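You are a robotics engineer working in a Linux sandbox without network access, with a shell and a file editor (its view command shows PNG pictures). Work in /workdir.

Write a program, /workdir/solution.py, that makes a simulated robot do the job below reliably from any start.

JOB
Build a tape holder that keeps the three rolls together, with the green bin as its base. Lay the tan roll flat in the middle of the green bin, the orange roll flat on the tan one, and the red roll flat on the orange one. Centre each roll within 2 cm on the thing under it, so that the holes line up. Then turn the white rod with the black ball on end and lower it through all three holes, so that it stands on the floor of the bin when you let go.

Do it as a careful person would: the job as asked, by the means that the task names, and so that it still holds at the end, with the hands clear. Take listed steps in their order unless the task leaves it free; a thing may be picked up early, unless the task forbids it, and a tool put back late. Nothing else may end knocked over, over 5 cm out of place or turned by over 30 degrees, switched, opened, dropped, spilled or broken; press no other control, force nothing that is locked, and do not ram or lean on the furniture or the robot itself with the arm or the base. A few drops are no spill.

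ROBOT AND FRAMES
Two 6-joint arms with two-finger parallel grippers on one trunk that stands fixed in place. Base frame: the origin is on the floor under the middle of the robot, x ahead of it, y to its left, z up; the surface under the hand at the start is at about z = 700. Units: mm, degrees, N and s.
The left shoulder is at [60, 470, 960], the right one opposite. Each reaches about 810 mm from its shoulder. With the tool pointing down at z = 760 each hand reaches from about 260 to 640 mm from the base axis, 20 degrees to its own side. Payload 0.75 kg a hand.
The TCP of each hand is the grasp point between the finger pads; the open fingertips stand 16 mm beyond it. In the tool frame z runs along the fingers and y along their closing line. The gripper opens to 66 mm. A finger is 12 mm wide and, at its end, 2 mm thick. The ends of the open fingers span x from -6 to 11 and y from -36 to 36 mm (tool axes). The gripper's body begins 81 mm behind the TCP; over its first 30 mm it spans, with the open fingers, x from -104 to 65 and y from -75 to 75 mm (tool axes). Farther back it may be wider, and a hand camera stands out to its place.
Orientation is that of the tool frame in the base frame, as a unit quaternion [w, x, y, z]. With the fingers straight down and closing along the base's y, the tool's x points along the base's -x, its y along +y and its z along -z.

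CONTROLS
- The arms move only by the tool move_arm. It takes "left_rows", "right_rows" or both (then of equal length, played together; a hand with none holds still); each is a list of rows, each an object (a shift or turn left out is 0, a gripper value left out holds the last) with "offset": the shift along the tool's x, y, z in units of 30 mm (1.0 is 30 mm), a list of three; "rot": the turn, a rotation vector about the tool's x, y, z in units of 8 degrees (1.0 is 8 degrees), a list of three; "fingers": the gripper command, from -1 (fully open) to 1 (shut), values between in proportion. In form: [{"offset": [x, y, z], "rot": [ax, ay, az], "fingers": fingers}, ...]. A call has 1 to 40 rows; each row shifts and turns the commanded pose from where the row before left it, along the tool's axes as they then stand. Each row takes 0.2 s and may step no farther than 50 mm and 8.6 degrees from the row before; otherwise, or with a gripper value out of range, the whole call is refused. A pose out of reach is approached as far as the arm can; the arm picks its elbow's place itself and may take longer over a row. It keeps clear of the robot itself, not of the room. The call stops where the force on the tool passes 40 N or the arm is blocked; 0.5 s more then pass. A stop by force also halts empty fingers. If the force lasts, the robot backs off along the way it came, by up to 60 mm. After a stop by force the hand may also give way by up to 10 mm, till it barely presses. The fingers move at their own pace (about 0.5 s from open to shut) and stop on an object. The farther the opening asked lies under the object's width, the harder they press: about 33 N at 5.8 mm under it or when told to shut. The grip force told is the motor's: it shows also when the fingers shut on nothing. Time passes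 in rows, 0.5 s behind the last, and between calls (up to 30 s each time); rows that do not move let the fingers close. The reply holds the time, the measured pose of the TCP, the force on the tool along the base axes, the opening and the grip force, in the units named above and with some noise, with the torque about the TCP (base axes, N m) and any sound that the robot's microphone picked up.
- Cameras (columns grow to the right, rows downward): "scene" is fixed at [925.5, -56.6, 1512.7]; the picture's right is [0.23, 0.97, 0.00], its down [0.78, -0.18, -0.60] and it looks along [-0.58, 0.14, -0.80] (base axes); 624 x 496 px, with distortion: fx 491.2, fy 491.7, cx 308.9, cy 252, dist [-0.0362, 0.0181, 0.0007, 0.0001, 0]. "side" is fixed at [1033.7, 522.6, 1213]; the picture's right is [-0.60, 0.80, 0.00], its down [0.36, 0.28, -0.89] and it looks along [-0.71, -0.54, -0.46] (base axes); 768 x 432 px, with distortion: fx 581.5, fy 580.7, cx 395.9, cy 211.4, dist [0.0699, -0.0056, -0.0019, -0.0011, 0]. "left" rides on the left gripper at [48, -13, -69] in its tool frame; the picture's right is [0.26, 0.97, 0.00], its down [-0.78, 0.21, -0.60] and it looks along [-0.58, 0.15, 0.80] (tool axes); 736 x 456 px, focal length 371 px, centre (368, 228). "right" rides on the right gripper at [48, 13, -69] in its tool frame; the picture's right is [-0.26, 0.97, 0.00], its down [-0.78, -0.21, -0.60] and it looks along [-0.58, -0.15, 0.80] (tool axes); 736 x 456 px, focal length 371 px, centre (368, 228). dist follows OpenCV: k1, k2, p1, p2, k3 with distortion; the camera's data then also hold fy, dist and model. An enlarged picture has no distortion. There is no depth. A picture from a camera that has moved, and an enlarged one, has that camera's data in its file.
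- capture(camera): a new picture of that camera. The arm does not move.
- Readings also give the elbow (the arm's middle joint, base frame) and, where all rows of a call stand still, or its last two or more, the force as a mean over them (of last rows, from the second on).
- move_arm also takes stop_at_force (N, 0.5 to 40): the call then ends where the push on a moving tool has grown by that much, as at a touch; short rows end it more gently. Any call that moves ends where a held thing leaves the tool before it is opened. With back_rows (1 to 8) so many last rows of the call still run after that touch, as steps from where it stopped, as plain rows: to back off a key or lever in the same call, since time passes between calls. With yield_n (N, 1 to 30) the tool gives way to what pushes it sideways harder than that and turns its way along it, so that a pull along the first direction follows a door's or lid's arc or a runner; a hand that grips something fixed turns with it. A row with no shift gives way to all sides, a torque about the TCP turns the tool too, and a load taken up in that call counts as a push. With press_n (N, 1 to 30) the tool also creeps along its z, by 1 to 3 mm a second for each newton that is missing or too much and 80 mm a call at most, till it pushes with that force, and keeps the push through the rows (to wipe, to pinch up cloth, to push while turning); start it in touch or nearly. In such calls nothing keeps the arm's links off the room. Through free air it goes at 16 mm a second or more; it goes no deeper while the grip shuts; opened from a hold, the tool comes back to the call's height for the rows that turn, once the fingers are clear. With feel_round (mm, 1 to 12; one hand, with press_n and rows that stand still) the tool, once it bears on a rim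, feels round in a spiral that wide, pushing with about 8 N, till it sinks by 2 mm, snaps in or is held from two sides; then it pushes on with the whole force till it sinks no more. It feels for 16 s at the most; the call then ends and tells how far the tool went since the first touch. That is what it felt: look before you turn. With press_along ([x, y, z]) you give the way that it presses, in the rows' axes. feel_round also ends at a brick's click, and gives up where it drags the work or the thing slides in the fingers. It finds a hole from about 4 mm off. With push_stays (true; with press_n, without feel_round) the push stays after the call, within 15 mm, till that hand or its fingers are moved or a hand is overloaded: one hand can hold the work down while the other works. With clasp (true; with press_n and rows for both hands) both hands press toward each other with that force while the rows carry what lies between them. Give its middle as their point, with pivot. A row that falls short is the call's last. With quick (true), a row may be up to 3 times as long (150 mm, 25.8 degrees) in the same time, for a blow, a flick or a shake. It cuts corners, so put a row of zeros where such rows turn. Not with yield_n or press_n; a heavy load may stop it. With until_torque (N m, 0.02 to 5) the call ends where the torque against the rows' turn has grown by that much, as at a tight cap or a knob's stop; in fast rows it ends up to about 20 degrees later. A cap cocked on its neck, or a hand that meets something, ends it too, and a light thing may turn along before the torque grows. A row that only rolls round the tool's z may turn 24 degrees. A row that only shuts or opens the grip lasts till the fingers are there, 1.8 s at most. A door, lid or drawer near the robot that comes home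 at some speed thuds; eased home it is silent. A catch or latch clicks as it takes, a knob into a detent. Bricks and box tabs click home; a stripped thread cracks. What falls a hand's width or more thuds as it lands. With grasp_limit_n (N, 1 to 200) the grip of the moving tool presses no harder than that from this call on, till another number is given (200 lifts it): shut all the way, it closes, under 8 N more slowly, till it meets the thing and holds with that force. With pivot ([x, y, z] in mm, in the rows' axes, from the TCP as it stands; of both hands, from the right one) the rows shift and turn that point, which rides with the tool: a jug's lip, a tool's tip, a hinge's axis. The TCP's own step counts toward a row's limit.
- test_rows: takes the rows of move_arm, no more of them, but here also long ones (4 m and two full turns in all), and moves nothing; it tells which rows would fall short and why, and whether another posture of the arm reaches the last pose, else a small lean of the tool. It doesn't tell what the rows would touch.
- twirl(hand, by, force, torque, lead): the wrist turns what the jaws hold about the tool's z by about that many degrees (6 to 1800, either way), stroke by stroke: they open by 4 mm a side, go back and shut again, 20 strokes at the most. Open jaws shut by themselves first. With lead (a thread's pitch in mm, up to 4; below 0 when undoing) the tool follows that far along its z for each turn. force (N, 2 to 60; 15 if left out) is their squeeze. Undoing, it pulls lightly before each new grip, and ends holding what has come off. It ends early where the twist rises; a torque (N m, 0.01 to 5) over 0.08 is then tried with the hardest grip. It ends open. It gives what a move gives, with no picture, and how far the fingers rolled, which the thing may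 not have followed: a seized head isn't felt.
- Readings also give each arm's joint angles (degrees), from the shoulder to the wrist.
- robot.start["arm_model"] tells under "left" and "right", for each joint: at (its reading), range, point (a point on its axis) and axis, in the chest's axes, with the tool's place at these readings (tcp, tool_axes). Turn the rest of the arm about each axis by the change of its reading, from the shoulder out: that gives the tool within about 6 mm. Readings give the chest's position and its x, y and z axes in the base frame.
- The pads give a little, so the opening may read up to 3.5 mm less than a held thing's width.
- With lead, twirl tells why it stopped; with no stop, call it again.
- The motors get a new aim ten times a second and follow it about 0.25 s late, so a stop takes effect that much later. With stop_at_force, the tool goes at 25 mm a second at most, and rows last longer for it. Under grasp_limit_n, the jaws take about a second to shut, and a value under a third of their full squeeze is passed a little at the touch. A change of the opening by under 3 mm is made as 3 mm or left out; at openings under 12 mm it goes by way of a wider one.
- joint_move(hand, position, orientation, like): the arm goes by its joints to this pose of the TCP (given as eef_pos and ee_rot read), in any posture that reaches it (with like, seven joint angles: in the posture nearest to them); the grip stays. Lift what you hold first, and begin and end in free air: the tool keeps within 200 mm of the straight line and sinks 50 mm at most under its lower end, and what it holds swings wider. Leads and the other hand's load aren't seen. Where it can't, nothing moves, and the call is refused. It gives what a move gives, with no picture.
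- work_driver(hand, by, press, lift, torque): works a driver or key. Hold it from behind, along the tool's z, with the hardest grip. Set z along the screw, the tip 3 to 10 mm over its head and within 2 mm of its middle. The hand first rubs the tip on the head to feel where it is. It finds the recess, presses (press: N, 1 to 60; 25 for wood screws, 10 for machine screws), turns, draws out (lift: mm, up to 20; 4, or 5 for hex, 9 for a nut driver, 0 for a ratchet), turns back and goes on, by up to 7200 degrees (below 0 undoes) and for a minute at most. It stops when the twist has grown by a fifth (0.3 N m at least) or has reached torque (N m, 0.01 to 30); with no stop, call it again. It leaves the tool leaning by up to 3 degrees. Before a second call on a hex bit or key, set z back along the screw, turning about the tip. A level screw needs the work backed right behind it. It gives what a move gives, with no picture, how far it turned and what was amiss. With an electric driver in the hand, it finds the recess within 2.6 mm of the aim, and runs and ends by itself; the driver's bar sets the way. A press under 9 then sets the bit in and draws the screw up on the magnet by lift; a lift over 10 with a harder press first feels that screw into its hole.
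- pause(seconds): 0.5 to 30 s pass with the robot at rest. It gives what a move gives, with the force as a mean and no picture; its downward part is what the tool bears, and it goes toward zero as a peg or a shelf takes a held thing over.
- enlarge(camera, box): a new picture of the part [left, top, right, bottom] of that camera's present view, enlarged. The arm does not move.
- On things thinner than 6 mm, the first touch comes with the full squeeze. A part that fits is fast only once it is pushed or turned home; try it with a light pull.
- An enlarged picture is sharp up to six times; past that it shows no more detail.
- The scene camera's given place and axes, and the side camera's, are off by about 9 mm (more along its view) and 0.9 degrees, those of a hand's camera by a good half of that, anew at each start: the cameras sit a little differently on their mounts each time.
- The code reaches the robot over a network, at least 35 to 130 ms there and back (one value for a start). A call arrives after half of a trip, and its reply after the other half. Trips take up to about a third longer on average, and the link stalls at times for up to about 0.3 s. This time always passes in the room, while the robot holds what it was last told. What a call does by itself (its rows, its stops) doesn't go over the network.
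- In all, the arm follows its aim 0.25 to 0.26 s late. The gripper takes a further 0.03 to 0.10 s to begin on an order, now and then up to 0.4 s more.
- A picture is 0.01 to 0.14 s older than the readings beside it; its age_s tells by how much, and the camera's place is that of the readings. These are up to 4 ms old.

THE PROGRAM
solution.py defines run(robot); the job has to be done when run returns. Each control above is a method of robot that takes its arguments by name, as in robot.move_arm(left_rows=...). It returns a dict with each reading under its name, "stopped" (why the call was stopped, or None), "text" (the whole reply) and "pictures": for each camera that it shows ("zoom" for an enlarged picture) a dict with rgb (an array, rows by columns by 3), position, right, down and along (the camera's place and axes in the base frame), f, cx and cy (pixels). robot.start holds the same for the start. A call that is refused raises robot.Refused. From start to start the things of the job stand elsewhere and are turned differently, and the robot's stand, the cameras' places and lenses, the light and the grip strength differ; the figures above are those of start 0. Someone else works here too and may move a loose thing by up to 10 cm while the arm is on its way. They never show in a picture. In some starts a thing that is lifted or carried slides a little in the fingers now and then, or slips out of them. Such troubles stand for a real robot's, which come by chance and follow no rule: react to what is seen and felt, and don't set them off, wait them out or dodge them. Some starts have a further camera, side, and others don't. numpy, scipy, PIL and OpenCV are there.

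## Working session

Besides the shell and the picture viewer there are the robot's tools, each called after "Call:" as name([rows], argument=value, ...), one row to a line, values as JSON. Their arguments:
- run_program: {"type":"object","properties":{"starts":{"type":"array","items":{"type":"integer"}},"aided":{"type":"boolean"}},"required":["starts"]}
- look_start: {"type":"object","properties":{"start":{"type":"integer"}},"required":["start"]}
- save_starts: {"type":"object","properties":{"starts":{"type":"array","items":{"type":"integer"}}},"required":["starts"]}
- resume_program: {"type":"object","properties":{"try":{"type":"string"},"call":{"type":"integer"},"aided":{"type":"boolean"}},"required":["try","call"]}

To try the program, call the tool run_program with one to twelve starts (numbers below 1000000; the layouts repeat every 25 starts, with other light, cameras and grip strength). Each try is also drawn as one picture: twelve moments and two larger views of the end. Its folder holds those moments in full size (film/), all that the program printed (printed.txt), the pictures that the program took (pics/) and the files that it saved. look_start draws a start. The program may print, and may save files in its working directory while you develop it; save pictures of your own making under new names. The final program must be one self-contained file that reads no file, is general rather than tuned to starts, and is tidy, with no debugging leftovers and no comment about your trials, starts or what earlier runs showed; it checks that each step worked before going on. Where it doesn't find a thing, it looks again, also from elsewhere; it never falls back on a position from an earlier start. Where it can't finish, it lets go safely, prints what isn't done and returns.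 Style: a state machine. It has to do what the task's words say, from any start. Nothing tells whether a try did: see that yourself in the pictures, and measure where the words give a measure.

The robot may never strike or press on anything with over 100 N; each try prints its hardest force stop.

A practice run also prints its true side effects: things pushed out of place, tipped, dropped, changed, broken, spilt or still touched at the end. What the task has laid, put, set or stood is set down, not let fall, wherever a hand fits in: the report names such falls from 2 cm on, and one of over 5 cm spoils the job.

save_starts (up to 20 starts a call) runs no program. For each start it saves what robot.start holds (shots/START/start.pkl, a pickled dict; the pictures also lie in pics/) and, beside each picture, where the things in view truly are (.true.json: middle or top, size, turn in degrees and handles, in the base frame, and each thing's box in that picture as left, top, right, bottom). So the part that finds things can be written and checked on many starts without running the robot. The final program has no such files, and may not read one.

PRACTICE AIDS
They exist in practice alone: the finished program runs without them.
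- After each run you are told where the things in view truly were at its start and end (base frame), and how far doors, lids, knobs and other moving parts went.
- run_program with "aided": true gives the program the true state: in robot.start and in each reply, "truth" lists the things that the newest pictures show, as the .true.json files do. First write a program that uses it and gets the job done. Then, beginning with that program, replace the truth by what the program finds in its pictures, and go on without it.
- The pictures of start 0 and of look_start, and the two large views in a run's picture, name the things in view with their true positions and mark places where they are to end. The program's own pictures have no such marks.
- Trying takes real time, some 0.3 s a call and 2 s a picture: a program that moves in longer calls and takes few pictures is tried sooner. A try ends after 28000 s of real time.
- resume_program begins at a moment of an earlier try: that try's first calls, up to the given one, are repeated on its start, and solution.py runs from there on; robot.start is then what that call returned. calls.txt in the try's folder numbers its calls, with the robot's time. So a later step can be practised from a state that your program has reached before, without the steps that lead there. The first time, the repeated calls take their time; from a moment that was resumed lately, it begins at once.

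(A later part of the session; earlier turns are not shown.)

```bash
cd /workdir && cat src/f_chain.py src/g_arm.py src/h_world.py
```

```text
# ---------------------------------------------------------------- arm kinematics

class Chain:
    """One arm's joints: swing, shoulder, elbow, forearm roll, wrist bend and wrist roll."""

    UPPER, OFFSET, FOREARM, HAND = 300.0, 59.55, 300.0, 199.8

    def __init__(self, start, hand):
        model = start["arm_model"][hand]
        self.shoulder = np.array(start["chest position"]) + model["point"][1]
        self.low, self.high = np.delete(model["range"], 2, axis=0).T  # The third of the seven is fixed.

    def links(self, joints):
        """The elbow, the wrist and the tool's pose."""
        axes = about_z(joints[0]) @ about_y(joints[1])
        elbow = self.shoulder + axes @ [self.OFFSET, 0, self.UPPER]
        axes = axes @ about_y(joints[2])
        wrist = elbow + axes[:, 2] * self.FOREARM
        axes = axes @ about_z(joints[3]) @ about_y(joints[4]) @ about_z(joints[5])
        return elbow, wrist, pose(wrist + axes[:, 2] * self.HAND, axes)

    def forward(self, joints):
        return self.links(joints)[2]

    def solve(self, tool):
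        """The joint angles, elbow up and wrist bent forward, and how much reach is to spare."""
        arm = tool[:3, 3] - tool[:3, 2] * self.HAND - self.shoulder
        upper, span = np.hypot(self.UPPER, self.OFFSET), np.linalg.norm(arm)
        spare = upper + self.FOREARM - span
        bend = np.arccos(np.clip((span ** 2 - upper ** 2 - self.FOREARM ** 2) / (2 * upper * self.FOREARM), -1, 1))
        lift = np.arctan2(self.FOREARM * np.sin(bend), upper + self.FOREARM * np.cos(bend))
        kink = np.arctan2(self.OFFSET, self.UPPER)
        swing = bearing(arm)
        shoulder = np.degrees(np.arctan2(np.hypot(arm[0], arm[1]), arm[2]) - lift - kink)
        elbow = np.degrees(bend + kink)
        rest = (about_z(swing) @ about_y(shoulder + elbow)).T @ tool[:3, :3]
        roll = bearing(rest[:, 2])
        wrist = np.degrees(np.arccos(np.clip(rest[2, 2], -1, 1)))
        spin = bearing(((about_z(roll) @ about_y(wrist)).T @ rest)[:, 0])
        return np.array([swing, shoulder, elbow, roll, wrist, spin]), spare

    def jacobian(self, joints):
        """Shift and turn of the tool for one degree of each joint."""
        here = self.forward(joints)
        return np.array([difference(self.forward(joints + 0.01 * step), here) / 0.01 for step in np.eye(6)]).T


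# ---------------------------------------------------------------- moving an arm

class Trouble(Exception):
    """A step has not gone as it should."""


class Arm:
    """One arm. `tool` is where its tool truly is, as far as the pictures have told."""

    OPEN = 66.0
    AT_REST = np.array([0.0, 1, 1, 0, 0, 0])
    AS_LENGTHS = np.array([1, 1, 1, 3, 3, 3.0])

    def __init__(self, robot, hand):
        self.robot, self.hand = robot, hand
        self.chain = Chain(robot.start, hand)
        self.offsets, self.remainder, self.sighted = np.zeros(6), np.zeros(6), False
        self.slack, self.opening = self.AT_REST, self.OPEN
        self.read(robot.start)
        picture = robot.start["pictures"][hand]
        self.gains = colour_balance(picture["rgb"])
        mount = Body(inverse(self.tool) @ camera_pose(picture))
        sight = View(picture, mount, self.gains), Fingers(self.width)
        Fit([sight], {mount: [3.5, 3.5, 3.5, 0.3, 0.3, 0.3]}, (12, 6, 3, 1.5))
        self.mount = mount.pose

    def read(self, reply):
        axes = Rotation.from_quat(np.roll(reply[self.hand + "_ee_rot"], -1)).as_matrix()
        self.joints = self.chain.solve(pose(reply[self.hand + "_eef_pos"], axes))[0]
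        self.width = reply[self.hand + "_width"]

    @property
    def tool(self):
        return moved(self.chain.forward(self.joints + self.offsets), self.remainder[:3], self.remainder[3:])

    def view(self):
        picture = self.robot.capture(camera=self.hand)["pictures"][self.hand]
        self.gains = colour_balance(picture["rgb"], self.gains)
        return View(picture, Body(self.tool), self.gains, self.mount)

    def learn(self, tool):
        """Takes the tool's pose as a picture shows it, and puts the difference down to the joints."""
        joints = self.joints + self.offsets
        slopes = self.chain.jacobian(joints) * self.AS_LENGTHS[:, None]
        error = difference(tool, self.chain.forward(joints)) * self.AS_LENGTHS
        self.offsets = self.offsets + np.linalg.solve(slopes.T @ slopes + np.eye(6), slopes.T @ error)
        self.remainder = difference(tool, self.chain.forward(self.joints + self.offsets))
        self.sighted = True

    def solve(self, tool):
        """The joint readings at which the tool is in this pose, and the reach to spare."""
        joints, spare = self.chain.solve(moved(tool, -self.remainder[:3], -self.remainder[3:]))
        return joints - self.offsets, spare

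    def ease(self, tool):
        """How far the pose is from the arm's limits and from a straight wrist; below 0 it won't do."""
        joints, spare = self.solve(tool)
        room = np.minimum(joints - self.chain.low, self.chain.high - joints) - [10, 1.5, 5, 75, 10, 15]
        return min(spare - 10, 2 * (joints[4] - 14), *(room * [2, 5, 2, 2, 2, 2]))

    def coordinates(self, tool):
        """Distance and bearing from the shoulder, height, spin of the wrist and lean of the fingers."""
        place = tool[:3, 3] - self.chain.shoulder
        upright = turn_onto(tool[:3, 2], -UP) @ tool[:3, :3]
        roll = self.solve(tool)[0][5]
        spin = roll + wrap(bearing(place) - bearing(-upright[:, 0]) - roll)
        return np.r_[np.hypot(*place[:2]), bearing(place), place[2], spin, turn_vector(upright.T @ tool[:3, :3])]

    def pose_at(self, coordinates):
        distance, swing, height, spin = coordinates[:4]
        return pose(self.chain.shoulder + distance * heading(swing) + height * UP,
                    about_z(swing - spin) @ DOWN @ turn(coordinates[4:]))

    def between(self, start, end, step):
        """Poses after `start` up to `end`, on an arc about the shoulder and at most `step` apart."""
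        a, b = self.coordinates(start), self.coordinates(end)
        change = abs(b - a)
        length = np.linalg.norm([change[0], np.radians(change[1]) * max(a[0], b[0]), change[2]])
        angle = abs(b[1] - a[1] - b[3] + a[3]) + np.linalg.norm(change[4:])
        count = int(np.ceil(max(length / step, 4 * angle / step, 1)))
        return [self.pose_at(a + (b - a) * (i + 1) / count) for i in range(count)]

    def command(self, joints):
        """The pose to ask for so that the joints, which drag by their friction, come to these angles."""
        reach = apart(self.chain.links(joints)[1], self.chain.shoulder)
        drag = np.array([0.13, 1.04 + 0.0016 * (reach - 450), 0.36, 0.13, 0.15, 0.17])
        return self.chain.forward(joints + [0, -0.25 - drag[1], -0.45, 0, 0.1, 0] + drag * self.slack)

    def go(self, *tools, step=24.0):
        """Moves the tool through the poses, by about `step` mm a row."""
        joints, commands = self.joints, [self.command(self.joints)]
        for start, end, following in zip((self.tool, *tools), tools, (*tools[1:], tools[-1])):
            for tool in self.between(start, end, step):
                aim, spare = self.solve(tool)
                self.slack = np.clip(self.slack + (aim - joints) / 0.06, -1, 1)
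                last, command = commands[-1], self.command(aim)
                size = difference(command, last)
                bend = abs(aim[2] - joints[2]) / (2 + max(spare, 0) / 10)  # A stretched elbow has to go slowly.
                count = int(np.ceil(max(np.linalg.norm(size[:3]) / 40, np.linalg.norm(size[3:]) / 8, bend, 1)))
                commands += [blend(last, command, (i + 1) / count) for i in range(count)]
                joints = aim
            if angle_between(end[:3, 3] - start[:3, 3], following[:3, 3] - end[:3, 3]) > 50:
                commands.append(commands[-1])  # The arm trails: it is let catch up at corners and at the end.
        steps = [inverse(a) @ b for a, b in zip(commands, commands[1:])]
        rows = [{"offset": (s[:3, 3] / 30).tolist(), "rot": (turn_vector(s[:3, :3]) / 8).tolist()} for s in steps]
        for first in range(0, len(rows), 40):
            self.play(rows[first:first + 40])

    def settle(self, tool, tolerance):
        """Nudges the tool till it is within the tolerance of the pose, and tells whether it is."""
        for _ in range(3):
            if self.miss(tool) > tolerance:
                self.go(tool)
        return self.miss(tool) <= tolerance

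    @property
    def empty(self):
        return self.width < 8

    def miss(self, tool):
        return np.linalg.norm(tool[:3, 3] - self.tool[:3, 3])

    def grip(self, opening, force=200.0):
        self.opening = min(opening, self.OPEN)
        self.play([{}], grasp_limit_n=force)

    def play(self, rows, **options):
        options[self.hand + "_rows"] = [dict(row, fingers=1 - 2 * self.opening / self.OPEN) for row in rows]
        reply = self.robot.move_arm(**options)
        self.read(reply)
        if reply["stopped"]:
            self.slack = self.AT_REST
            raise Trouble(f"the {self.hand} arm was {reply['stopped']}")

# ---------------------------------------------------------------- what the cameras have shown

class World:
    """The things of the job. One that is in a hand, or whose place isn't known, is not `found`."""

    CLUTTER_TOP = TABLE_Z + 72

    def __init__(self, robot):
        self.robot = robot
        self.bin, self.rod = Bin(), Rod()
        self.rolls = [Roll("tan", 48), Roll("orange", 50), Roll("red", 48)]
        self.order = [self.bin, *self.rolls, self.rod]
        self.views = {name: View(picture, Body(camera_pose(picture)), colour_balance(picture["rgb"]))
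                      for name, picture in robot.start["pictures"].items() if name not in HANDS}
        self.aligned = self.anchored = False
        self.surveyed = list(self.views.values())
        self.bare = self.tidy = np.full(GRID.shape[:2], 99.0)

    @property
    def things(self):
        return [thing for thing in self.order if thing.found]

    @property
    def holder(self):
        """The bin and what is in its place on it, from the bottom up."""
        return list(itertools.takewhile(self.in_place, self.order))

    @property
    def wanted(self):
        """The first thing that isn't in its place yet, if any."""
        return next((thing for thing in self.order if not self.in_place(thing)), None)

    def seat(self, thing):
        """Where the thing's middle belongs, given the things that go under it."""
        under = self.order[1:self.order.index(thing)]
        middle = np.mean([other.position for other in under or [self.bin]], axis=0)
        height = Rod.HALF if thing is self.rod else thing.rest + sum(2 * roll.rest for roll in under)
        return np.r_[middle[:2], TABLE_Z + Bin.FLOOR_Z + height]

    def in_place(self, thing):
        """Whether the thing is seen where it belongs, and was set down there rather than dropped."""
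        if thing is self.bin or not thing.found:
            return thing.found
        if not thing.laid:
            return False
        seat = self.seat(thing)
        if thing is self.rod:
            return thing.tilt > 65 and apart(thing.position, seat) < 25 and abs(thing.position[2] - seat[2]) < 10
        under = self.order[self.order.index(thing) - 1]
        return apart(thing.position, under.position) < 14 and thing.lies_on(seat[2] - thing.rest)

    def blocker(self, thing):
        """A later thing that has come to lie in the holder or on this thing, if any."""
        for other in self.order[:self.order.index(thing):-1]:
            if other.found and other.position[2] > TABLE_Z + other.rest + 5:
                if apart(other.position, self.bin.position) < 110 or thing.distance(other.points).min() < 12:
                    return other
        return None

    def covered(self, thing):
        """Whether the thing is a roll that another one hides by lying on it."""
        return thing.found and thing in self.rolls and any(
            roll.found and apart(roll.position, thing.position) < 45 and roll.position[2] > thing.position[2] + 30
            for roll in self.rolls)

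    def under_bin(self, thing, place):
        """Whether that place on the table is taken by the bin."""
        return (thing is not self.bin and self.bin.found
                and np.all(abs(to_local(self.bin.pose, place[:3, 3])[:2]) < Bin.BODY))

    def settle(self, thing):
        """A thing that seems to lie flat on the table or on its seat is taken to do so exactly."""
        if not self.under_bin(thing, thing.pose):
            if thing.lies_on(TABLE_Z, 10):
                thing.level(TABLE_Z)
        elif thing in self.rolls and thing.lies_on(base := self.seat(thing)[2] - thing.rest):
            thing.level(base)

    def room(self, points, ignore=None):
        """How far the points keep from the things."""
        return min([thing.distance(points).min() for thing in self.things if thing is not ignore], default=999.0)

    def clutter_room(self, points):
        """How far the points keep from whatever else is on the table."""
        return np.maximum(self.lookup(self.tidy, points), points[:, 2] - self.CLUTTER_TOP).min()

    def clearance(self, points):
        return min(self.room(points), self.clutter_room(points), points[:, 2].min() - TABLE_Z)

    @staticmethod
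    def lookup(chart, points):
        cells = np.clip(np.round((points[:, :2] - GRID[0, 0]) / CELL), 0, np.array(chart.shape) - 1)
        return chart[tuple(cells.astype(int).T)]

    # The fixed cameras

    def wide_views(self):
        for name, view in self.views.items():
            self.views[name] = View(self.robot.capture(camera=name)["pictures"][name], view.body, view.gains)
        return list(self.views.values())

    def close_views(self, points):
        """Enlarged pictures of the points, from those of the fixed cameras that take them in."""
        views = []
        for name, view in self.views.items():
            if view.shows(points).mean() > 0.5:
                pixels = view.project(points)
                box = np.r_[np.maximum(pixels.min(0) - 18, 0), np.minimum(pixels.max(0) + 18, view.size)]
                picture = self.robot.enlarge(camera=name, box=box.astype(int).tolist())["pictures"]["zoom"]
                views.append(View(picture, view.body, view.gains))
        return views

    def survey(self):
        """Takes a thorough look at everything; the arms are out of the way."""
        count = len(self.order) + 1
        while len(self.holder) < count:  # A thing that has left the holder has uncovered another.
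            count = len(self.holder)
            for thing in self.refresh(self.check_holder(), thorough=True):
                thing.found = False
        self.surveyed = list(self.views.values())
        self.chart_table()

    def check_holder(self):
        """Looks closely at the holder, also for a next thing that is missing. Gives what is seen on it."""
        holder, wanted = self.holder, self.wanted
        missing = wanted is not None and not wanted.found and wanted is not self.bin
        if len(holder) + missing < 2:
            return []
        close = self.close_views(np.r_[self.bin.points, self.bin.points + 60 * (len(holder) - 1) * UP])
        fit = self.adjust(close, {}, (6, 3, 1.5), holder, shift=2.0)
        seen = [thing for thing in holder if fit.witnesses(thing, share=0.6)]
        if missing:
            seat, shifts = self.seat(wanted), [np.zeros(3), *(20 * circle(8))]
            if wanted is self.rod:  # It may lean, and its foot may have caught on a roll.
                guesses = [pose(seat + s / 2 + height * UP, turn_onto(Rod.AXIS, Rod.HALF * UP + 1.4 * s))
                           for s in shifts for height in (0, 45)]
            else:
                guesses = [pose(seat + s) for s in shifts]
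            wanted.found = best_fit(wanted, close, guesses, self.things, [15, 15, 8, 8, 8, 8]) > 0.6
            self.settle(wanted)
            seen += [wanted] * wanted.found
        return seen

    def refresh(self, skipped=(), thorough=False):
        """Looks for the things with the fixed cameras. Gives those that they don't show."""
        views = self.wide_views()
        if not self.aligned:
            self.align(*views)
        return [thing for thing in (self.bin, self.rod, *self.rolls[::-1])
                if thing not in skipped and not self.covered(thing)
                and not self.track(thing, views, thorough and thing.handled)]

    def align(self, first, *others):
        """Sets the fixed cameras' poses so that they agree with each other and with the things' sizes."""
        for thing in self.order:
            self.locate(thing, [first])
        for view in others:
            shifts = []
            for thing in self.things:
                known = thing.pose
                near = [guess for guess in likely_poses(thing, view) if apart(guess[:3, 3], known[:3, 3]) < 70]
                if best_fit(thing, [view], near, self.things):
                    shifts.append(known[:3, 3] - thing.position)
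                thing.pose = known
            if shifts:
                view.body.pose = moved(view.body.pose, np.median(shifts, axis=0))
        cameras = {view.body: [10, 10, 10, 1, 1, 1] for view in (first, *others)}
        self.adjust([first, *others], cameras, (14, 8, 4, 2))
        close = [view for thing in self.things for view in self.close_views(thing.points)]
        self.adjust(close, cameras, (8, 4, 3, 2, 1.5, 1.5), shift=12.0)
        self.aligned = len(self.things) > 1

    def track(self, thing, views, thorough):
        """Follows the thing in the wide pictures, and checks any change in close ones. Tells whether it is seen."""
        before, found, riders = thing.pose, thing.found, self.holder[1:] if thing is self.bin else []
        share = self.locate(thing, views, thorough)
        change = np.linalg.norm(difference(thing.pose, before))
        guesses = [before] * found + [thing.pose] * bool(share and (change > 8 or not found))
        thing.pose, thing.found = before, found
        if found and share > 0.6 and change < 3:
            return True
        close = [view for guess in guesses for view in self.close_views(to_world(guess, thing.hull))]
        if not best_fit(thing, close, guesses, self.things, reaches=(12, 6, 3, 1.5)):
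            return False
        thing.found = True
        self.settle(thing)
        for rider in riders:
            rider.pose = moved(rider.pose, thing.position - before[:3, 3])
        return True

    def locate(self, thing, views, thorough=False):
        """Finds the thing in the pictures, where it was or elsewhere. Gives the share of it that they show."""
        before = thing.pose
        share = thing.found and best_fit(thing, views, [before], self.things, reaches=(8, 4, 2))
        if share < 0.65 or apart(thing.position, before[:3, 3]) > 4:
            guesses = [p for view in views for p in likely_poses(thing, view) if not self.under_bin(thing, p)]
            share = best_fit(thing, views, [before] * thing.found + guesses, self.things)
        if thorough and thing.tilts and share < 0.72:
            share = self.locate_askew(thing, views, share)
        if share:
            thing.found = True
            self.settle(thing)
        return share

    def locate_askew(self, thing, views, share):
        """Tries the poses that a fall may leave a thing in, and keeps one that beats the share clearly."""
        flat, guesses = thing.pose, [thing.pose] * (share > 0)
        for view, height, askew in itertools.product(views, (0, 55, 110), (False, True)):
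            guesses += likely_poses(thing, view, TABLE_Z + height, 4 if askew else 1, askew)
        better = best_fit(thing, views, guesses, self.things, [30, 30, 30, 20, 20, 20])
        lowest = thing.points[:, 2].min() - TABLE_Z
        if better > max(share + 0.12, 0.45) and lowest > -25 and (thing.tilt > 8 or lowest > 25 or not share):
            return better
        thing.pose = flat
        return share

    def adjust(self, views, free, reaches, things=None, shift=5.0):
        """Fits the things and the `free` bodies together. Covered rolls go along with the bin."""
        riders, before = [roll for roll in self.holder if self.covered(roll)], self.bin.position
        things = [thing for thing in things or self.things if thing not in riders]
        free = {**{thing: doubt_of(thing, shift, shift / 2) for thing in things}, **free}
        fit = Fit(list(itertools.product(views, things)), free, reaches, {*self.things, *things})
        for rider in riders:
            rider.pose = moved(rider.pose, self.bin.position - before)
        return fit

    def chart_table(self):
        """Charts how far each cell is from where the table isn't seen bare, and from clutter."""
        bare, area = np.zeros((2, *GRID.shape[:2]), bool)
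        for view in self.surveyed:
            eye, behind = view.camera[:3, 3], np.zeros(GRID.shape[:2], np.uint8)
            for thing in self.things:
                cast = eye + (thing.points - eye) * ((TABLE_Z - eye[2]) / (thing.points[:, 2:] - eye[2]))
                cells = ((cast[:, :2] - GRID[0, 0]) / CELL).astype(np.int32)[:, ::-1]
                cv2.fillConvexPoly(behind, cv2.convexHull(cells.copy()), 1)
            outline = table_area(view) > 0
            bare |= outline & (from_above(view, "table", TABLE_Z) > 0.5)
            area |= outline & (cv2.dilate(behind, np.ones((7, 7))) == 0)
        clutter = cv2.morphologyEx((area & ~bare).astype(np.uint8), cv2.MORPH_OPEN, np.ones((5, 5)))
        bare = cv2.morphologyEx(bare.astype(np.uint8), cv2.MORPH_CLOSE, np.ones((3, 3)))
        self.bare = CELL * cv2.distanceTransform(bare, cv2.DIST_L2, 3)
        self.tidy = CELL * np.minimum(cv2.distanceTransform(1 - clutter, cv2.DIST_L2, 3), 25)

    # The hands' cameras

    def take_bearings(self, arm, target):
        """Learns from a picture of the target, and of what is near it, where the hand truly is."""
        view, believed = arm.view(), arm.tool
        leeway = 25 if arm.sighted else 75
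        guesses, best = [believed], None
        if not arm.sighted:
            base = target.position[2] - target.rest
            guesses += [moved(believed, target.position - p[:3, 3]) for p in likely_poses(target, view, base, 3)]
        for guess in guesses:
            view.body.pose = guess
            fit = Fit([(view, thing) for thing in self.things], {view.body: [10, 10, 8, 4, 4, 4]},
                      (10, 5, 2.5) if arm.sighted else (25, 12, 6, 3), self.things)
            if apart(view.body.position, believed[:3, 3]) < leeway and (best is None or fit.merit() > best[0]):
                best = fit.merit(), view.body.pose
        view.body.pose = best[1] if best else believed
        if not best or not best_fit(target, [view], [target.pose], self.things):
            arm.sighted = False
            raise Trouble(f"the {arm.hand} hand's camera doesn't show the {target.name} where it was")
        self.adjust([view], {view.body: [5, 5, 5, 2, 2, 2]}, (3, 1.5), shift=2.0)
        if not self.anchored:  # The arm tells the hand's place better than the fixed cameras do.
            shift, self.anchored = (believed[:3, 3] - view.body.position) * [1, 1, 0], True
            for body in (view.body, *self.things, *(fixed.body for fixed in self.views.values())):
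                body.pose = moved(body.pose, shift)
            self.chart_table()
        arm.learn(view.body.pose)

    def look_for(self, thing, arm):
        """Looks for the thing with the fixed cameras and then with the hand's. Tells whether it is found."""
        if self.track(thing, self.wide_views(), thorough=True):
            return True
        view = arm.view()
        Fit([(view, other) for other in self.things], {view.body: [8, 8, 8, 4, 4, 4]}, (30, 15, 8, 4), self.things)
        return self.locate(thing, [view], thorough=True) > 0

    @staticmethod
    def measure(arm, thing, guesses):
        """Sees how the thing sits in the fingers, from guesses in the tool's frame. Gives that and the picture."""
        view, options = arm.view(), []
        view.body.pose = np.eye(4)
        for thing.pose in guesses:
            fit = Fit([(view, thing)], {thing: [6, 2, 8, 4, 8, 4]}, (10, 6, 3, 1.5))
            if fit.witnesses(thing, share=0.4):
                change = difference(thing.pose, guesses[0]) * [0.2, 0.2, 0.2, 0.4, 0.4, 0.4]
                options.append((fit.merit() - np.linalg.norm(change), thing.pose))
        held = max(options, key=lambda option: option[0])[1] if options else guesses[0]
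        view.body.pose, thing.pose = arm.tool, arm.tool @ held
        if not options:
            raise Trouble(f"the {thing.name} isn't seen in the fingers")
        return held, view

    def relate(self, arm, thing, guesses):
        """Sees how the held thing sits in the fingers and where it is among the others. Gives the former."""
        view = self.measure(arm, thing, guesses)[1]
        near = [other for other in self.things if apart(other.position, thing.position) < 120]
        close = self.close_views(np.vstack([other.points for other in (thing, *near)]))
        free = {thing: [10, 10, 8, 6, 6, 6], view.body: [6, 6, 4, 1.5, 1.5, 1.5]}
        views, things = [view, *close], [*self.things, thing]
        fit = self.adjust(views, free, (14, 8, 4, 2, 1.5), things, shift=2.0)
        if close and not set(close) & set(fit.witnesses(thing)):  # The hand may be farther off than thought.
            merit, poses = fit.merit(), {body: body.pose for body in (view.body, *things)}
            wider = self.adjust(views, free, (30, 14, 8, 4, 2, 1.5), things, shift=2.0)
            if wider.merit() > merit + 10:
                fit = wider
            else:
                for body in poses:
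                    body.pose = poses[body]
        under = [other for other in near if apart(other.position, thing.position) < 45]
        if under and not any(fit.witnesses(other, share=0.35) for other in under):
            raise Trouble(f"what is under the {thing.name} isn't seen where it was")
        arm.learn(view.body.pose)
        return inverse(view.body.pose) @ thing.pose

    def inspect(self, arm, thing):
        """Takes a close look at a thing that the hand has just let go."""
        view, close = arm.view(), self.close_views(thing.points)
        free = {thing: [6] * 6, view.body: [3, 3, 2, 1, 1, 1]}
        thing.found = bool(self.adjust([view, *close], free, (12, 6, 3, 1.5), shift=2.0).witnesses(thing))
        self.settle(thing)
```

```bash
cd /workdir && cat src/i_plan.py
```

```text
# ---------------------------------------------------------------- planning a move

Grip = collections.namedtuple("Grip", "opening least most force")
WALL = Grip(opening=44, least=13, most=23, force=200)  # A roll by its wall, one finger in the hole.
FACES = Grip(opening=66, least=42, most=53, force=200)  # A roll that stands on edge.
TUBE = Grip(opening=38, least=20, most=29, force=200)
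BALL = Grip(opening=56, least=33, most=44, force=10)  # So light that the rod pivots and comes to hang.
PAD = np.array([3.0, 0, 0])  # The middle between the finger pads, in the tool frame.
FINGERTIP = 16.0
LEANS = (0, 10, -10, 20, -20, 25, -25, 30, -30, 36, -36, 42, -42)
MOST_LAG = 22.0  # How far off plumb the fingers' friction may keep the hanging rod.
TIGHTEST = -8.0  # The least ease with which a move is carried through once the thing is in the hand.
TOPPLING = 42.0  # A roll that stood on edge is let go at this tilt, from which it sinks flat.
HAND_BODY = np.array([*itertools.product(np.linspace(-104, 65, 6), np.linspace(-75, 75, 5), (-81, -111)),
                      *itertools.product((30, 70), (-35, 0, 35), (-50,)),
                      *itertools.product((-50, 50), (-50, 50), (-150, -200))], float)
# The two lower rolls have little play in the bin. Each goes in tilted, nudges one long wall with
# its low side and then comes level: height over its seat, shift toward that wall, and tilt.
INTO_THE_BIN = {
    "tan roll": ((74, 0, 8), (53, 0, 8), (51, 8, 8), (36, 5, 5), (22, 2.5, 0), (-1, 2.5, 0)),
    "orange roll": ((30, 0, 8), (7, 0, 8), (6.5, 8, 8), (2.5, 4.5, 3), (-1.5, 3, 0)),
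}
THROUGH_THE_HOLES = (164, 120, 76, 32, -4.5)  # Heights of the rod's foot; it is aimed anew in each roll.


@functools.cache
def finger_points(opening):
    tip, root = np.array([FINGERTIP, -1.3, 8.5, 1.5]), np.array([-55, -19, 22, 23])
    return np.array([(x, side * (opening / 2 + y), z) for z, back, front, thickness in np.linspace(tip, root, 9)
                     for x, y in ((back, thickness), (front, thickness), (PAD[0], 0)) for side in (-1, 1)])


def hand_points(opening):
    return np.r_[finger_points(round(opening)), HAND_BODY]


def wall_grasps(roll, most_lean):
    """For each way of holding the wall, the tool's poses round the ring, in the roll's frame."""
    face = np.eye(3) if roll.axis[2] > 0 else DOWN
    for side, lean in itertools.product((90, -90), LEANS):
        if abs(lean) <= most_lean:
            half = max(33 - 0.57 * abs(lean), 13) / 2  # Leaning fingers wedge in the ring if they go deep.
            first = (pose([roll.WALL_MIDDLE, 0, roll.rest - half], about_z(side) @ DOWN @ about_y(lean))
                     @ pose(-PAD - UP * (FINGERTIP - half / np.cos(np.radians(lean)))))
            yield [pose(axes=face @ about_z(angle)) @ first for angle in range(0, 360, 15)]


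def face_grasps(roll):
    """The tool's poses across the two faces of a roll on edge, in the roll's frame."""
    for side in (90, -90):
        first = pose([roll.WALL_MIDDLE, 0, 0], about_y(-90) @ about_z(side)) @ pose(-PAD)
        yield [pose(axes=about_z(angle)) @ first for angle in range(0, 360, 10)]


def rod_grasps(rod, grip):
    """The tool's poses at the ball or across the middle of the tube, in the rod's frame."""
    middle, sways = (rod.point(rod.BALL_X), (0, 8, -8)) if grip is BALL else (rod.position, (0, 12, -12, 24, -24))
    for yaw, lean in itertools.product(range(0, 360, 30 if rod.tilt > 78 else 180), LEANS):
        attitudes = {sway: about_z(bearing(rod.axis) + yaw) @ DOWN @ turn([sway, 0, 0]) @ about_y(lean)
                     for sway in sways}
        yield [inverse(rod.pose) @ pose(middle, axes) @ pose(-PAD - UP * (2 + abs(sway) / 4))
               for sway, axes in attitudes.items()]


class Move:
    """One arm's taking of one thing, to put it in the holder or, if `spot` is a pose, on the table there."""

    def __init__(self, world, arm, thing, grip, grasp, least_ease):
        self.world, self.arm, self.thing, self.grip, self.grasp = world, arm, thing, grip, grasp
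        self.held, self.hanging, self.spot = inverse(grasp), grip is BALL, None
        self.opening = 30 if grip is WALL and world.under_bin(thing, thing.pose) else grip.opening
        self.yaw, self.side, self.setbacks, self.least_ease = 0.0, 1, 0, least_ease

    @property
    def into_bin(self):
        return self.spot is None and self.thing.name in INTO_THE_BIN

    def guesses(self):
        """How the thing may sit in the fingers by now: as last seen, or turned and slid in them."""
        if self.grip is BALL:
            turns = itertools.product((0, 12, -12), (0, 12, -12, 25, -25), [0])
            return [pose(axes=turn(vector)) @ self.held for vector in turns]
        slides = itertools.product((0, 10, 20, 30), (0, 15, -15, 30, -30, 50, -50))
        return [self.held] + [pose(z * UP, about_y(angle)) @ inverse(self.grasp) for z, angle in slides]

    def rate(self, tools, opening):
        """How well the arm takes the poses and the hand fits in at the last of them."""
        ease = 30.0
        for tool in reversed(tools):
            ease = min(ease, self.arm.ease(tool))
            if ease < self.least_ease:
                return -np.inf
        fingers, body = to_world(tools[-1], finger_points(opening)), to_world(tools[-1], HAND_BODY)
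        room = min(self.world.room(fingers, self.thing) - 2, self.world.room(body) - 8, body[:, 2].min() - TABLE_Z - 12)
        if room < min(self.least_ease, 0) / 6 or fingers[:, 2].min() < TABLE_Z + 2.5:
            return -np.inf
        tidy = self.world.clutter_room(np.r_[fingers, body])
        lean = angle_between(tools[-1][:3, 2], -UP)
        awkward = 0.3 * lean + (0.025 if self.grip is WALL else 0.008) * lean ** 2
        return ease + 1.5 * min(room, 15) + 2 * min(tidy, 15) - awkward

    # Taking it

    @property
    def pick(self):
        return self.thing.pose @ self.grasp

    def way_up(self):
        """The tool's poses as it lifts the thing. The rod's ball rises on an arc, toward the foot if need be."""
        pick, rod = self.pick, self.thing
        if not self.hanging:
            return [raised(pick, 35)]
        under = [other.points[:, 2].max() for other in self.world.things
                 if other is not rod and apart(other.position, rod.position) < 0.7 * other.radius]
        rise = max(max(under, default=TABLE_Z) + Rod.HALF + Rod.BALL_X + 30 - pick[2, 3], 35)
        tops = {pull: moved(pick, rise * UP - pull * rod.axis * [1, 1, 0]) for pull in (0, 80, 160)}
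        pull = max(tops, key=lambda pull: min(self.arm.ease(tops[pull]), 22))
        return [moved(pick, rise * np.sin(a) * UP - pull * (1 - np.cos(a)) * rod.axis * [1, 1, 0])
                for a in np.radians((15, 35, 60, 90))]

    def rate_pick(self):
        pick = self.pick
        if pick[2, 2] > -0.5 or self.arm.ease(pick) < self.least_ease:
            return -np.inf
        in_sight = self.grip is BALL and self.held[0, 0] > 0  # The camera looks toward the tool's -x.
        return self.rate([backed(pick, 90), self.way_up()[-1], pick], self.opening) + 12 * in_sight

    # Turning the rod on end

    @property
    def hang(self):
        """The angle between the fingers and the rod."""
        return np.degrees(np.arctan2(self.held[0, 0], -self.held[2, 0]))

    def hung(self, tool, lag):
        """The rod's pose once it has swung in the fingers till it is no more than `lag` off plumb."""
        rod = tool @ self.held
        swing = turn(unit(np.cross(rod[:3, 0], UP)) * max(angle_between(rod[:3, 0], UP) - lag, 0))
        ball = to_world(rod, Rod.BALL_X * Rod.AXIS)
        return pose(ball, swing) @ moved(rod, -ball)

    def best_hang(self):
        """The merit of the best angle between the fingers and the rod for putting it down, and that angle."""
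        trial, hangs, merits = copy.copy(self), np.arange(-6, 73, 6), []
        for hang in hangs:
            axes = about_y(90 - hang)
            trial.held = pose(PAD + 2 * UP - Rod.BALL_X * axes[:, 0], axes)
            merits.append(max(trial.rate_drop() for trial.yaw, trial.side in trial.turns()))
        return max((min(merits[i - 2:i + 2]), hangs[i]) for i in range(2, len(hangs) - 1))

    def turning_place(self, hang):
        """An upright pose nearby from which the tool can lean well past `hang` with the rod hanging free."""
        arm, options = self.arm, []
        here = arm.coordinates(arm.tool)
        height = TABLE_Z + Rod.HALF + Rod.BALL_X + 40 - arm.chain.shoulder[2]
        for distance, swing, spin in itertools.product(
                range(340, 600, 50), here[1] + np.arange(-40, 41, 10), (-150, -120, -90, 90, 120, 150)):
            upright = arm.pose_at([distance, swing, height, spin, 0, 0, 0])
            tools = [upright @ pose(axes=about_y(hang + more)) for more in (-10, 10, MOST_LAG + 4)]
            ease = min(arm.ease(tool) for tool in tools)
            if ease > 0:
                room = min(self.world.clearance(np.r_[to_world(tool, HAND_BODY), self.load(tool)]) for tool in tools)
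                bare = self.world.lookup(self.world.bare, upright[None, :3, 3])[0]
                detour = 0.05 * arm.miss(upright) + 0.03 * abs(spin - here[3]) - 0.1 * abs(spin)
                options.append((min(ease, 20) + 2 * min(room, 34) + 0.3 * min(bare, 80) - detour, upright))
        if not options:
            raise Trouble(f"the {arm.hand} arm has no room to turn the rod")
        return max(options, key=lambda option: option[0])[1]

    # Putting it down

    @property
    def goal(self):
        """Where the thing's middle is to end."""
        if self.spot is None:
            return self.world.seat(self.thing)
        height = Rod.HALF if self.grip is BALL else self.thing.rest
        if self.grip is FACES:
            height = heading(TOPPLING) @ [height, Roll.OUTER - 1, 0]
        return np.r_[self.spot[:2, 3], TABLE_Z + height]

    @property
    def is_down(self):
        if self.grip is WALL:
            return self.thing.lies_on(self.goal[2] - self.thing.rest, 3.6)
        return self.thing.position[2] < self.goal[2] + 7

    def holding(self, middle, yaw):
        """The tool's pose in which the thing is at `middle` and lies or stands as it is to."""
        axis = DOWN @ self.held[:3, :3] @ self.thing.AXIS
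        aim = UP if self.grip is BALL else self.thing.flat_axis(axis)
        if self.grip is FACES:
            aim = heading(TOPPLING) @ [self.side * UP, unit(axis * [1, 1, 0]), np.zeros(3)]
        axes = about_z(yaw) @ turn_onto(axis, aim) @ DOWN
        return pose(middle - axes @ self.held[:3, 3], axes)

    def way_down(self):
        """The tool's poses from over the goal down to it."""
        world, middle = self.world, self.goal
        if not self.into_bin:
            tool = self.holding(middle, self.yaw)
            heights = THROUGH_THE_HOLES if self.grip is BALL and self.spot is None else (30, 10, -1.5)
            return [raised(tool, height) for height in heights]
        tool = self.holding(middle, bearing(world.bin.pose[:3, 0]) + self.yaw)
        across = self.side * world.bin.pose[:3, 1]
        return [pose(middle + height * UP + shift * across, turn(tilt * np.cross(UP, across))) @ moved(tool, -middle)
                for height, shift, tilt in INTO_THE_BIN[self.thing.name]]

    def turns(self):
        """The yaws of the tool, and the sides to tilt to, with which the thing can be put down."""
        if self.into_bin:  # Two flats have to face the long walls, and the one in the fingers a short wall.
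            return itertools.product((72, 108, 252, 288), (1, -1))
        if self.grip is TUBE:
            axis = self.holding(UP, 0)[:3, :3] @ self.held[:3, 0]
            return [(bearing(self.spot[:3, 0]) - bearing(axis), 1)]
        return itertools.product(range(0, 360, 15), (1, -1) if self.grip is FACES else (1,))

    def rate_drop(self):
        way = self.way_down()
        eye = way[0] @ self.arm.mount
        holes_in_sight = self.grip is BALL and angle_between(eye[:3, 2], way[0][:3, 3] - 250 * UP - eye[:3, 3]) < 42
        return self.rate(way, self.grip.most) + 10 * holes_in_sight

    def choose_drop(self, start):
        """Settles on the best way to put the thing down, coming from the pose `start`. Gives its merit."""
        if self.hanging:
            return self.best_hang()[0]
        spin, options = self.arm.coordinates(start)[3], []
        for self.yaw, self.side in self.turns():
            merit = self.rate_drop()
            if merit > -np.inf:
                merit -= 0.06 * abs(self.arm.coordinates(self.way_down()[0])[3] - spin)
            options.append((merit, self.yaw, self.side))
        merit, self.yaw, self.side = max(options)
        return merit

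    def load(self, tool):
        """Points on the thing while the tool holds it in that pose."""
        frames = [self.hung(tool, lag) for lag in (0, MOST_LAG)] if self.hanging else [tool @ self.held]
        return np.vstack([to_world(frame, self.thing.hull) for frame in frames])


def route(world, arm, end, load=None):
    """A low way for the tool to a pose over `end` that keeps the hand and its load clear of everything."""
    start, hand = arm.tool, hand_points(max(arm.opening, arm.width))
    least_ease = min(arm.ease(start), TIGHTEST) - 2

    def room(tool):
        return world.clearance(to_world(tool, hand) if load is None else np.r_[to_world(tool, hand), load(tool)])

    def height_range(tool):
        """The lowest and the highest good height over that pose. A stretched arm makes do with less room."""
        column = [raised(tool, lift) for lift in range(0, 260, 8)]
        column = [tool for tool in column if arm.ease(tool) > least_ease]
        for tools, enough, least in (([t for t in column if arm.solve(t)[1] > 22], 32, 14), (column, 14, 6)):
            low = next((tool for tool in tools if room(tool) >= enough), None)
            if low is None and tools:
                low = max(tools, key=lambda tool: round(room(tool)))
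            if tools and room(low) > least:
                return low[2, 3], tools[-1][2, 3]
        return (tool[2, 3], tool[2, 3] + 30) if tool is start else None

    first, last, options = arm.coordinates(start), arm.coordinates(end), []
    for lean, bulge in itertools.product((1, 0), (0, -60, 60, -130)):
        via = arm.pose_at((first + last) / 2 * [1, 1, 1, 1, lean, lean, lean] + bulge * np.eye(7)[0])
        tools = [start, *arm.between(start, via, 22), *arm.between(via, end, 22)]
        ranges = list(itertools.takewhile(lambda found: found is not None, map(height_range, tools)))
        if len(ranges) == len(tools):
            (floors, ceilings), steps = np.transpose(ranges), np.arange(len(tools))
            heights = np.minimum(np.max(floors - 14 * abs(steps - steps[:, None]), axis=1), ceilings)
            tools = [raised(tool, height - tool[2, 3]) for tool, height in zip(tools, heights)]
            strains = [max(25 - arm.solve(tool)[1], 0) for tool in tools]
            if max(strains) <= max(strains[0], strains[-1]) + 2:
                return tools
            options.append((max(strains), tools))
    if not options:
        raise Trouble(f"the {arm.hand} arm has no clear way to where it is to go")
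    return min(options, key=lambda option: option[0])[1]


class Planner:
    """Chooses moves. It shuns the tool's poses in `failed`, from which earlier moves went wrong."""

    def __init__(self, world, arms, failed):
        self.world, self.arms, self.failed = world, arms, failed
        self.drops, self.most_lean, self.least_ease = {}, 0, 0

    def choose(self, thing):
        """The next move that brings the thing toward its place.

        Upright fingers hold a roll best, but a stretched arm takes its own friction for a push.
        """
        blocker = self.world.blocker(thing)
        flat_enough = thing is self.world.rod or thing.tilt < (7 if thing.name in INTO_THE_BIN else 45)
        for self.most_lean, self.least_ease in ((20, 16), (30, 16), (30, 9), (42, 9), (42, 0)):
            if blocker:
                move = self.relay(blocker, onward=False)
            else:
                move = flat_enough and self.direct(thing)[1] or self.relay(thing)
            move = move or not flat_enough and self.relay(thing, onward=False)
            if move:
                move.least_ease -= 7  # It is kept even if a closer look shows it to be a little tighter.
                return move
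        return None

    def kinds(self, thing, to_table):
        """Grips, each with a list of grasps that hold the thing alike."""
        if isinstance(thing, Rod):
            grip = TUBE if to_table and thing.tilt < 45 else BALL
            return [(grip, grasps) for grasps in rod_grasps(thing, grip)]
        if thing.tilt > 45:
            return [(FACES, grasps) for grasps in face_grasps(thing)]
        return [(WALL, grasps) for grasps in wall_grasps(thing, self.most_lean)]

    def best_pick(self, arm, thing, grip, grasps):
        def merit(move):
            alike = sum(np.linalg.norm(difference(move.pick, tool)) < 30 for tool in self.failed)
            return move.rate_pick() - 20 * alike

        moves = [Move(self.world, arm, thing, grip, grasp, self.least_ease) for grasp in grasps]
        return max(((merit(move), move) for move in moves), key=lambda option: option[0])

    def direct(self, thing):
        """The best single move of the thing into the holder, with its merit."""
        best = -np.inf, None
        for arm, (kind, (grip, grasps)) in itertools.product(self.arms, enumerate(self.kinds(thing, False))):
            key = arm, self.least_ease, grip is BALL or (kind, self.most_lean)
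            if self.drops.get(key, 0) > -np.inf:
                merit, move = self.best_pick(arm, thing, grip, grasps)
                if merit > -np.inf:
                    if key not in self.drops:
                        self.drops[key] = move.choose_drop(move.pick)
                    best = max(best, (merit + self.drops[key], move), key=lambda option: option[0])
        return best

    def spots(self, thing):
        """Poses in which the thing would lie on bare table with room round it, the handiest first."""
        world, spots = self.world, []
        for place, yaw in itertools.product(GRID[::6, ::6].reshape(-1, 2), thing.yaws[::4]):
            spot = pose([*place, TABLE_Z + thing.rest], about_z(yaw))
            handle = to_world(spot, [Rod.BALL_X * (thing is world.rod), 0, 0])
            reach = min(apart(handle, arm.chain.shoulder) for arm in self.arms)
            if 260 < reach < 620 and world.lookup(world.bare, spot[None, :3, 3]) > 20:
                points = to_world(spot, thing.hull)
                if world.lookup(world.bare, points).min() > 10 and world.room(points, thing) > 24:
                    spots.append((apart(place, thing.position) + 0.5 * apart(handle, world.bin.position), spot))
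        return [spot for _, spot in sorted(spots, key=lambda option: option[0])]

    def relay(self, thing, onward=True):
        """A move of the thing to a spot on the table; if `onward`, to one from which it can go into the holder."""
        picks = [self.best_pick(arm, thing, *kind) for arm in self.arms for kind in self.kinds(thing, True)]
        picks = sorted((pick for pick in picks if pick[0] > -np.inf), key=lambda pick: -pick[0])[:10]
        here, options = thing.pose, []
        for spot in self.spots(thing)[:300] if picks else ():
            thing.pose = spot
            further = self.direct(thing)[0] if onward else 0.0
            thing.pose = here
            for merit, move in picks if further > -np.inf else ():
                move = copy.copy(move)
                move.spot = spot
                merit += further + move.choose_drop(move.pick)
                if merit > -np.inf:
                    options.append((merit, move))
            if len({id(move.spot) for _, move in options}) >= 8:
                break
        return max(options, key=lambda option: option[0], default=(-np.inf, None))[1]

    def divert(self, move):
        """Gives a move that is under way a spot on the table as its goal, and tells whether there is one."""
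        spots = self.spots(move.thing)
        for move.least_ease, move.spot in itertools.product((16, 0), spots):
            if move.choose_drop(move.arm.tool) > -np.inf:
                move.least_ease = TIGHTEST
                return True
        return False


def parking_pose(world, arm):
    """A pose near the shoulder in which the arm hides little of the table."""
    outward = np.sign(arm.chain.shoulder[1])
    table = np.array(list(itertools.product(range(320, 640, 75), range(-400, 401, 80), [TABLE_Z + 40])), float)

    def hiding(tool):
        elbow, wrist, _ = arm.chain.links(arm.solve(tool)[0])
        links = np.r_[np.linspace(elbow, wrist, 6), np.linspace(wrist, tool[:3, 3], 5)]
        total = 0.0
        for view in world.views.values():
            eye = view.camera[:3, 3]
            off = np.linalg.norm(np.cross(unit(table - eye)[:, None], links - eye), axis=-1).min(1)
            total += np.exp(-(off / 110) ** 2).sum()
        return total + 0.01 * abs(arm.coordinates(tool)[1])

    return min((arm.pose_at([270, outward * swing, 40, 0, 0, 0, 0]) for swing in (-5, 20, 45, 70)), key=hiding)


def lookouts(arm):
    """Poses from which the hand's camera takes in the table."""
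    inward = -np.sign(arm.chain.shoulder[1])
    return [arm.pose_at([300, inward * swing, 20, 0, 0, 0, 0]) for swing in (20, 55)]
```

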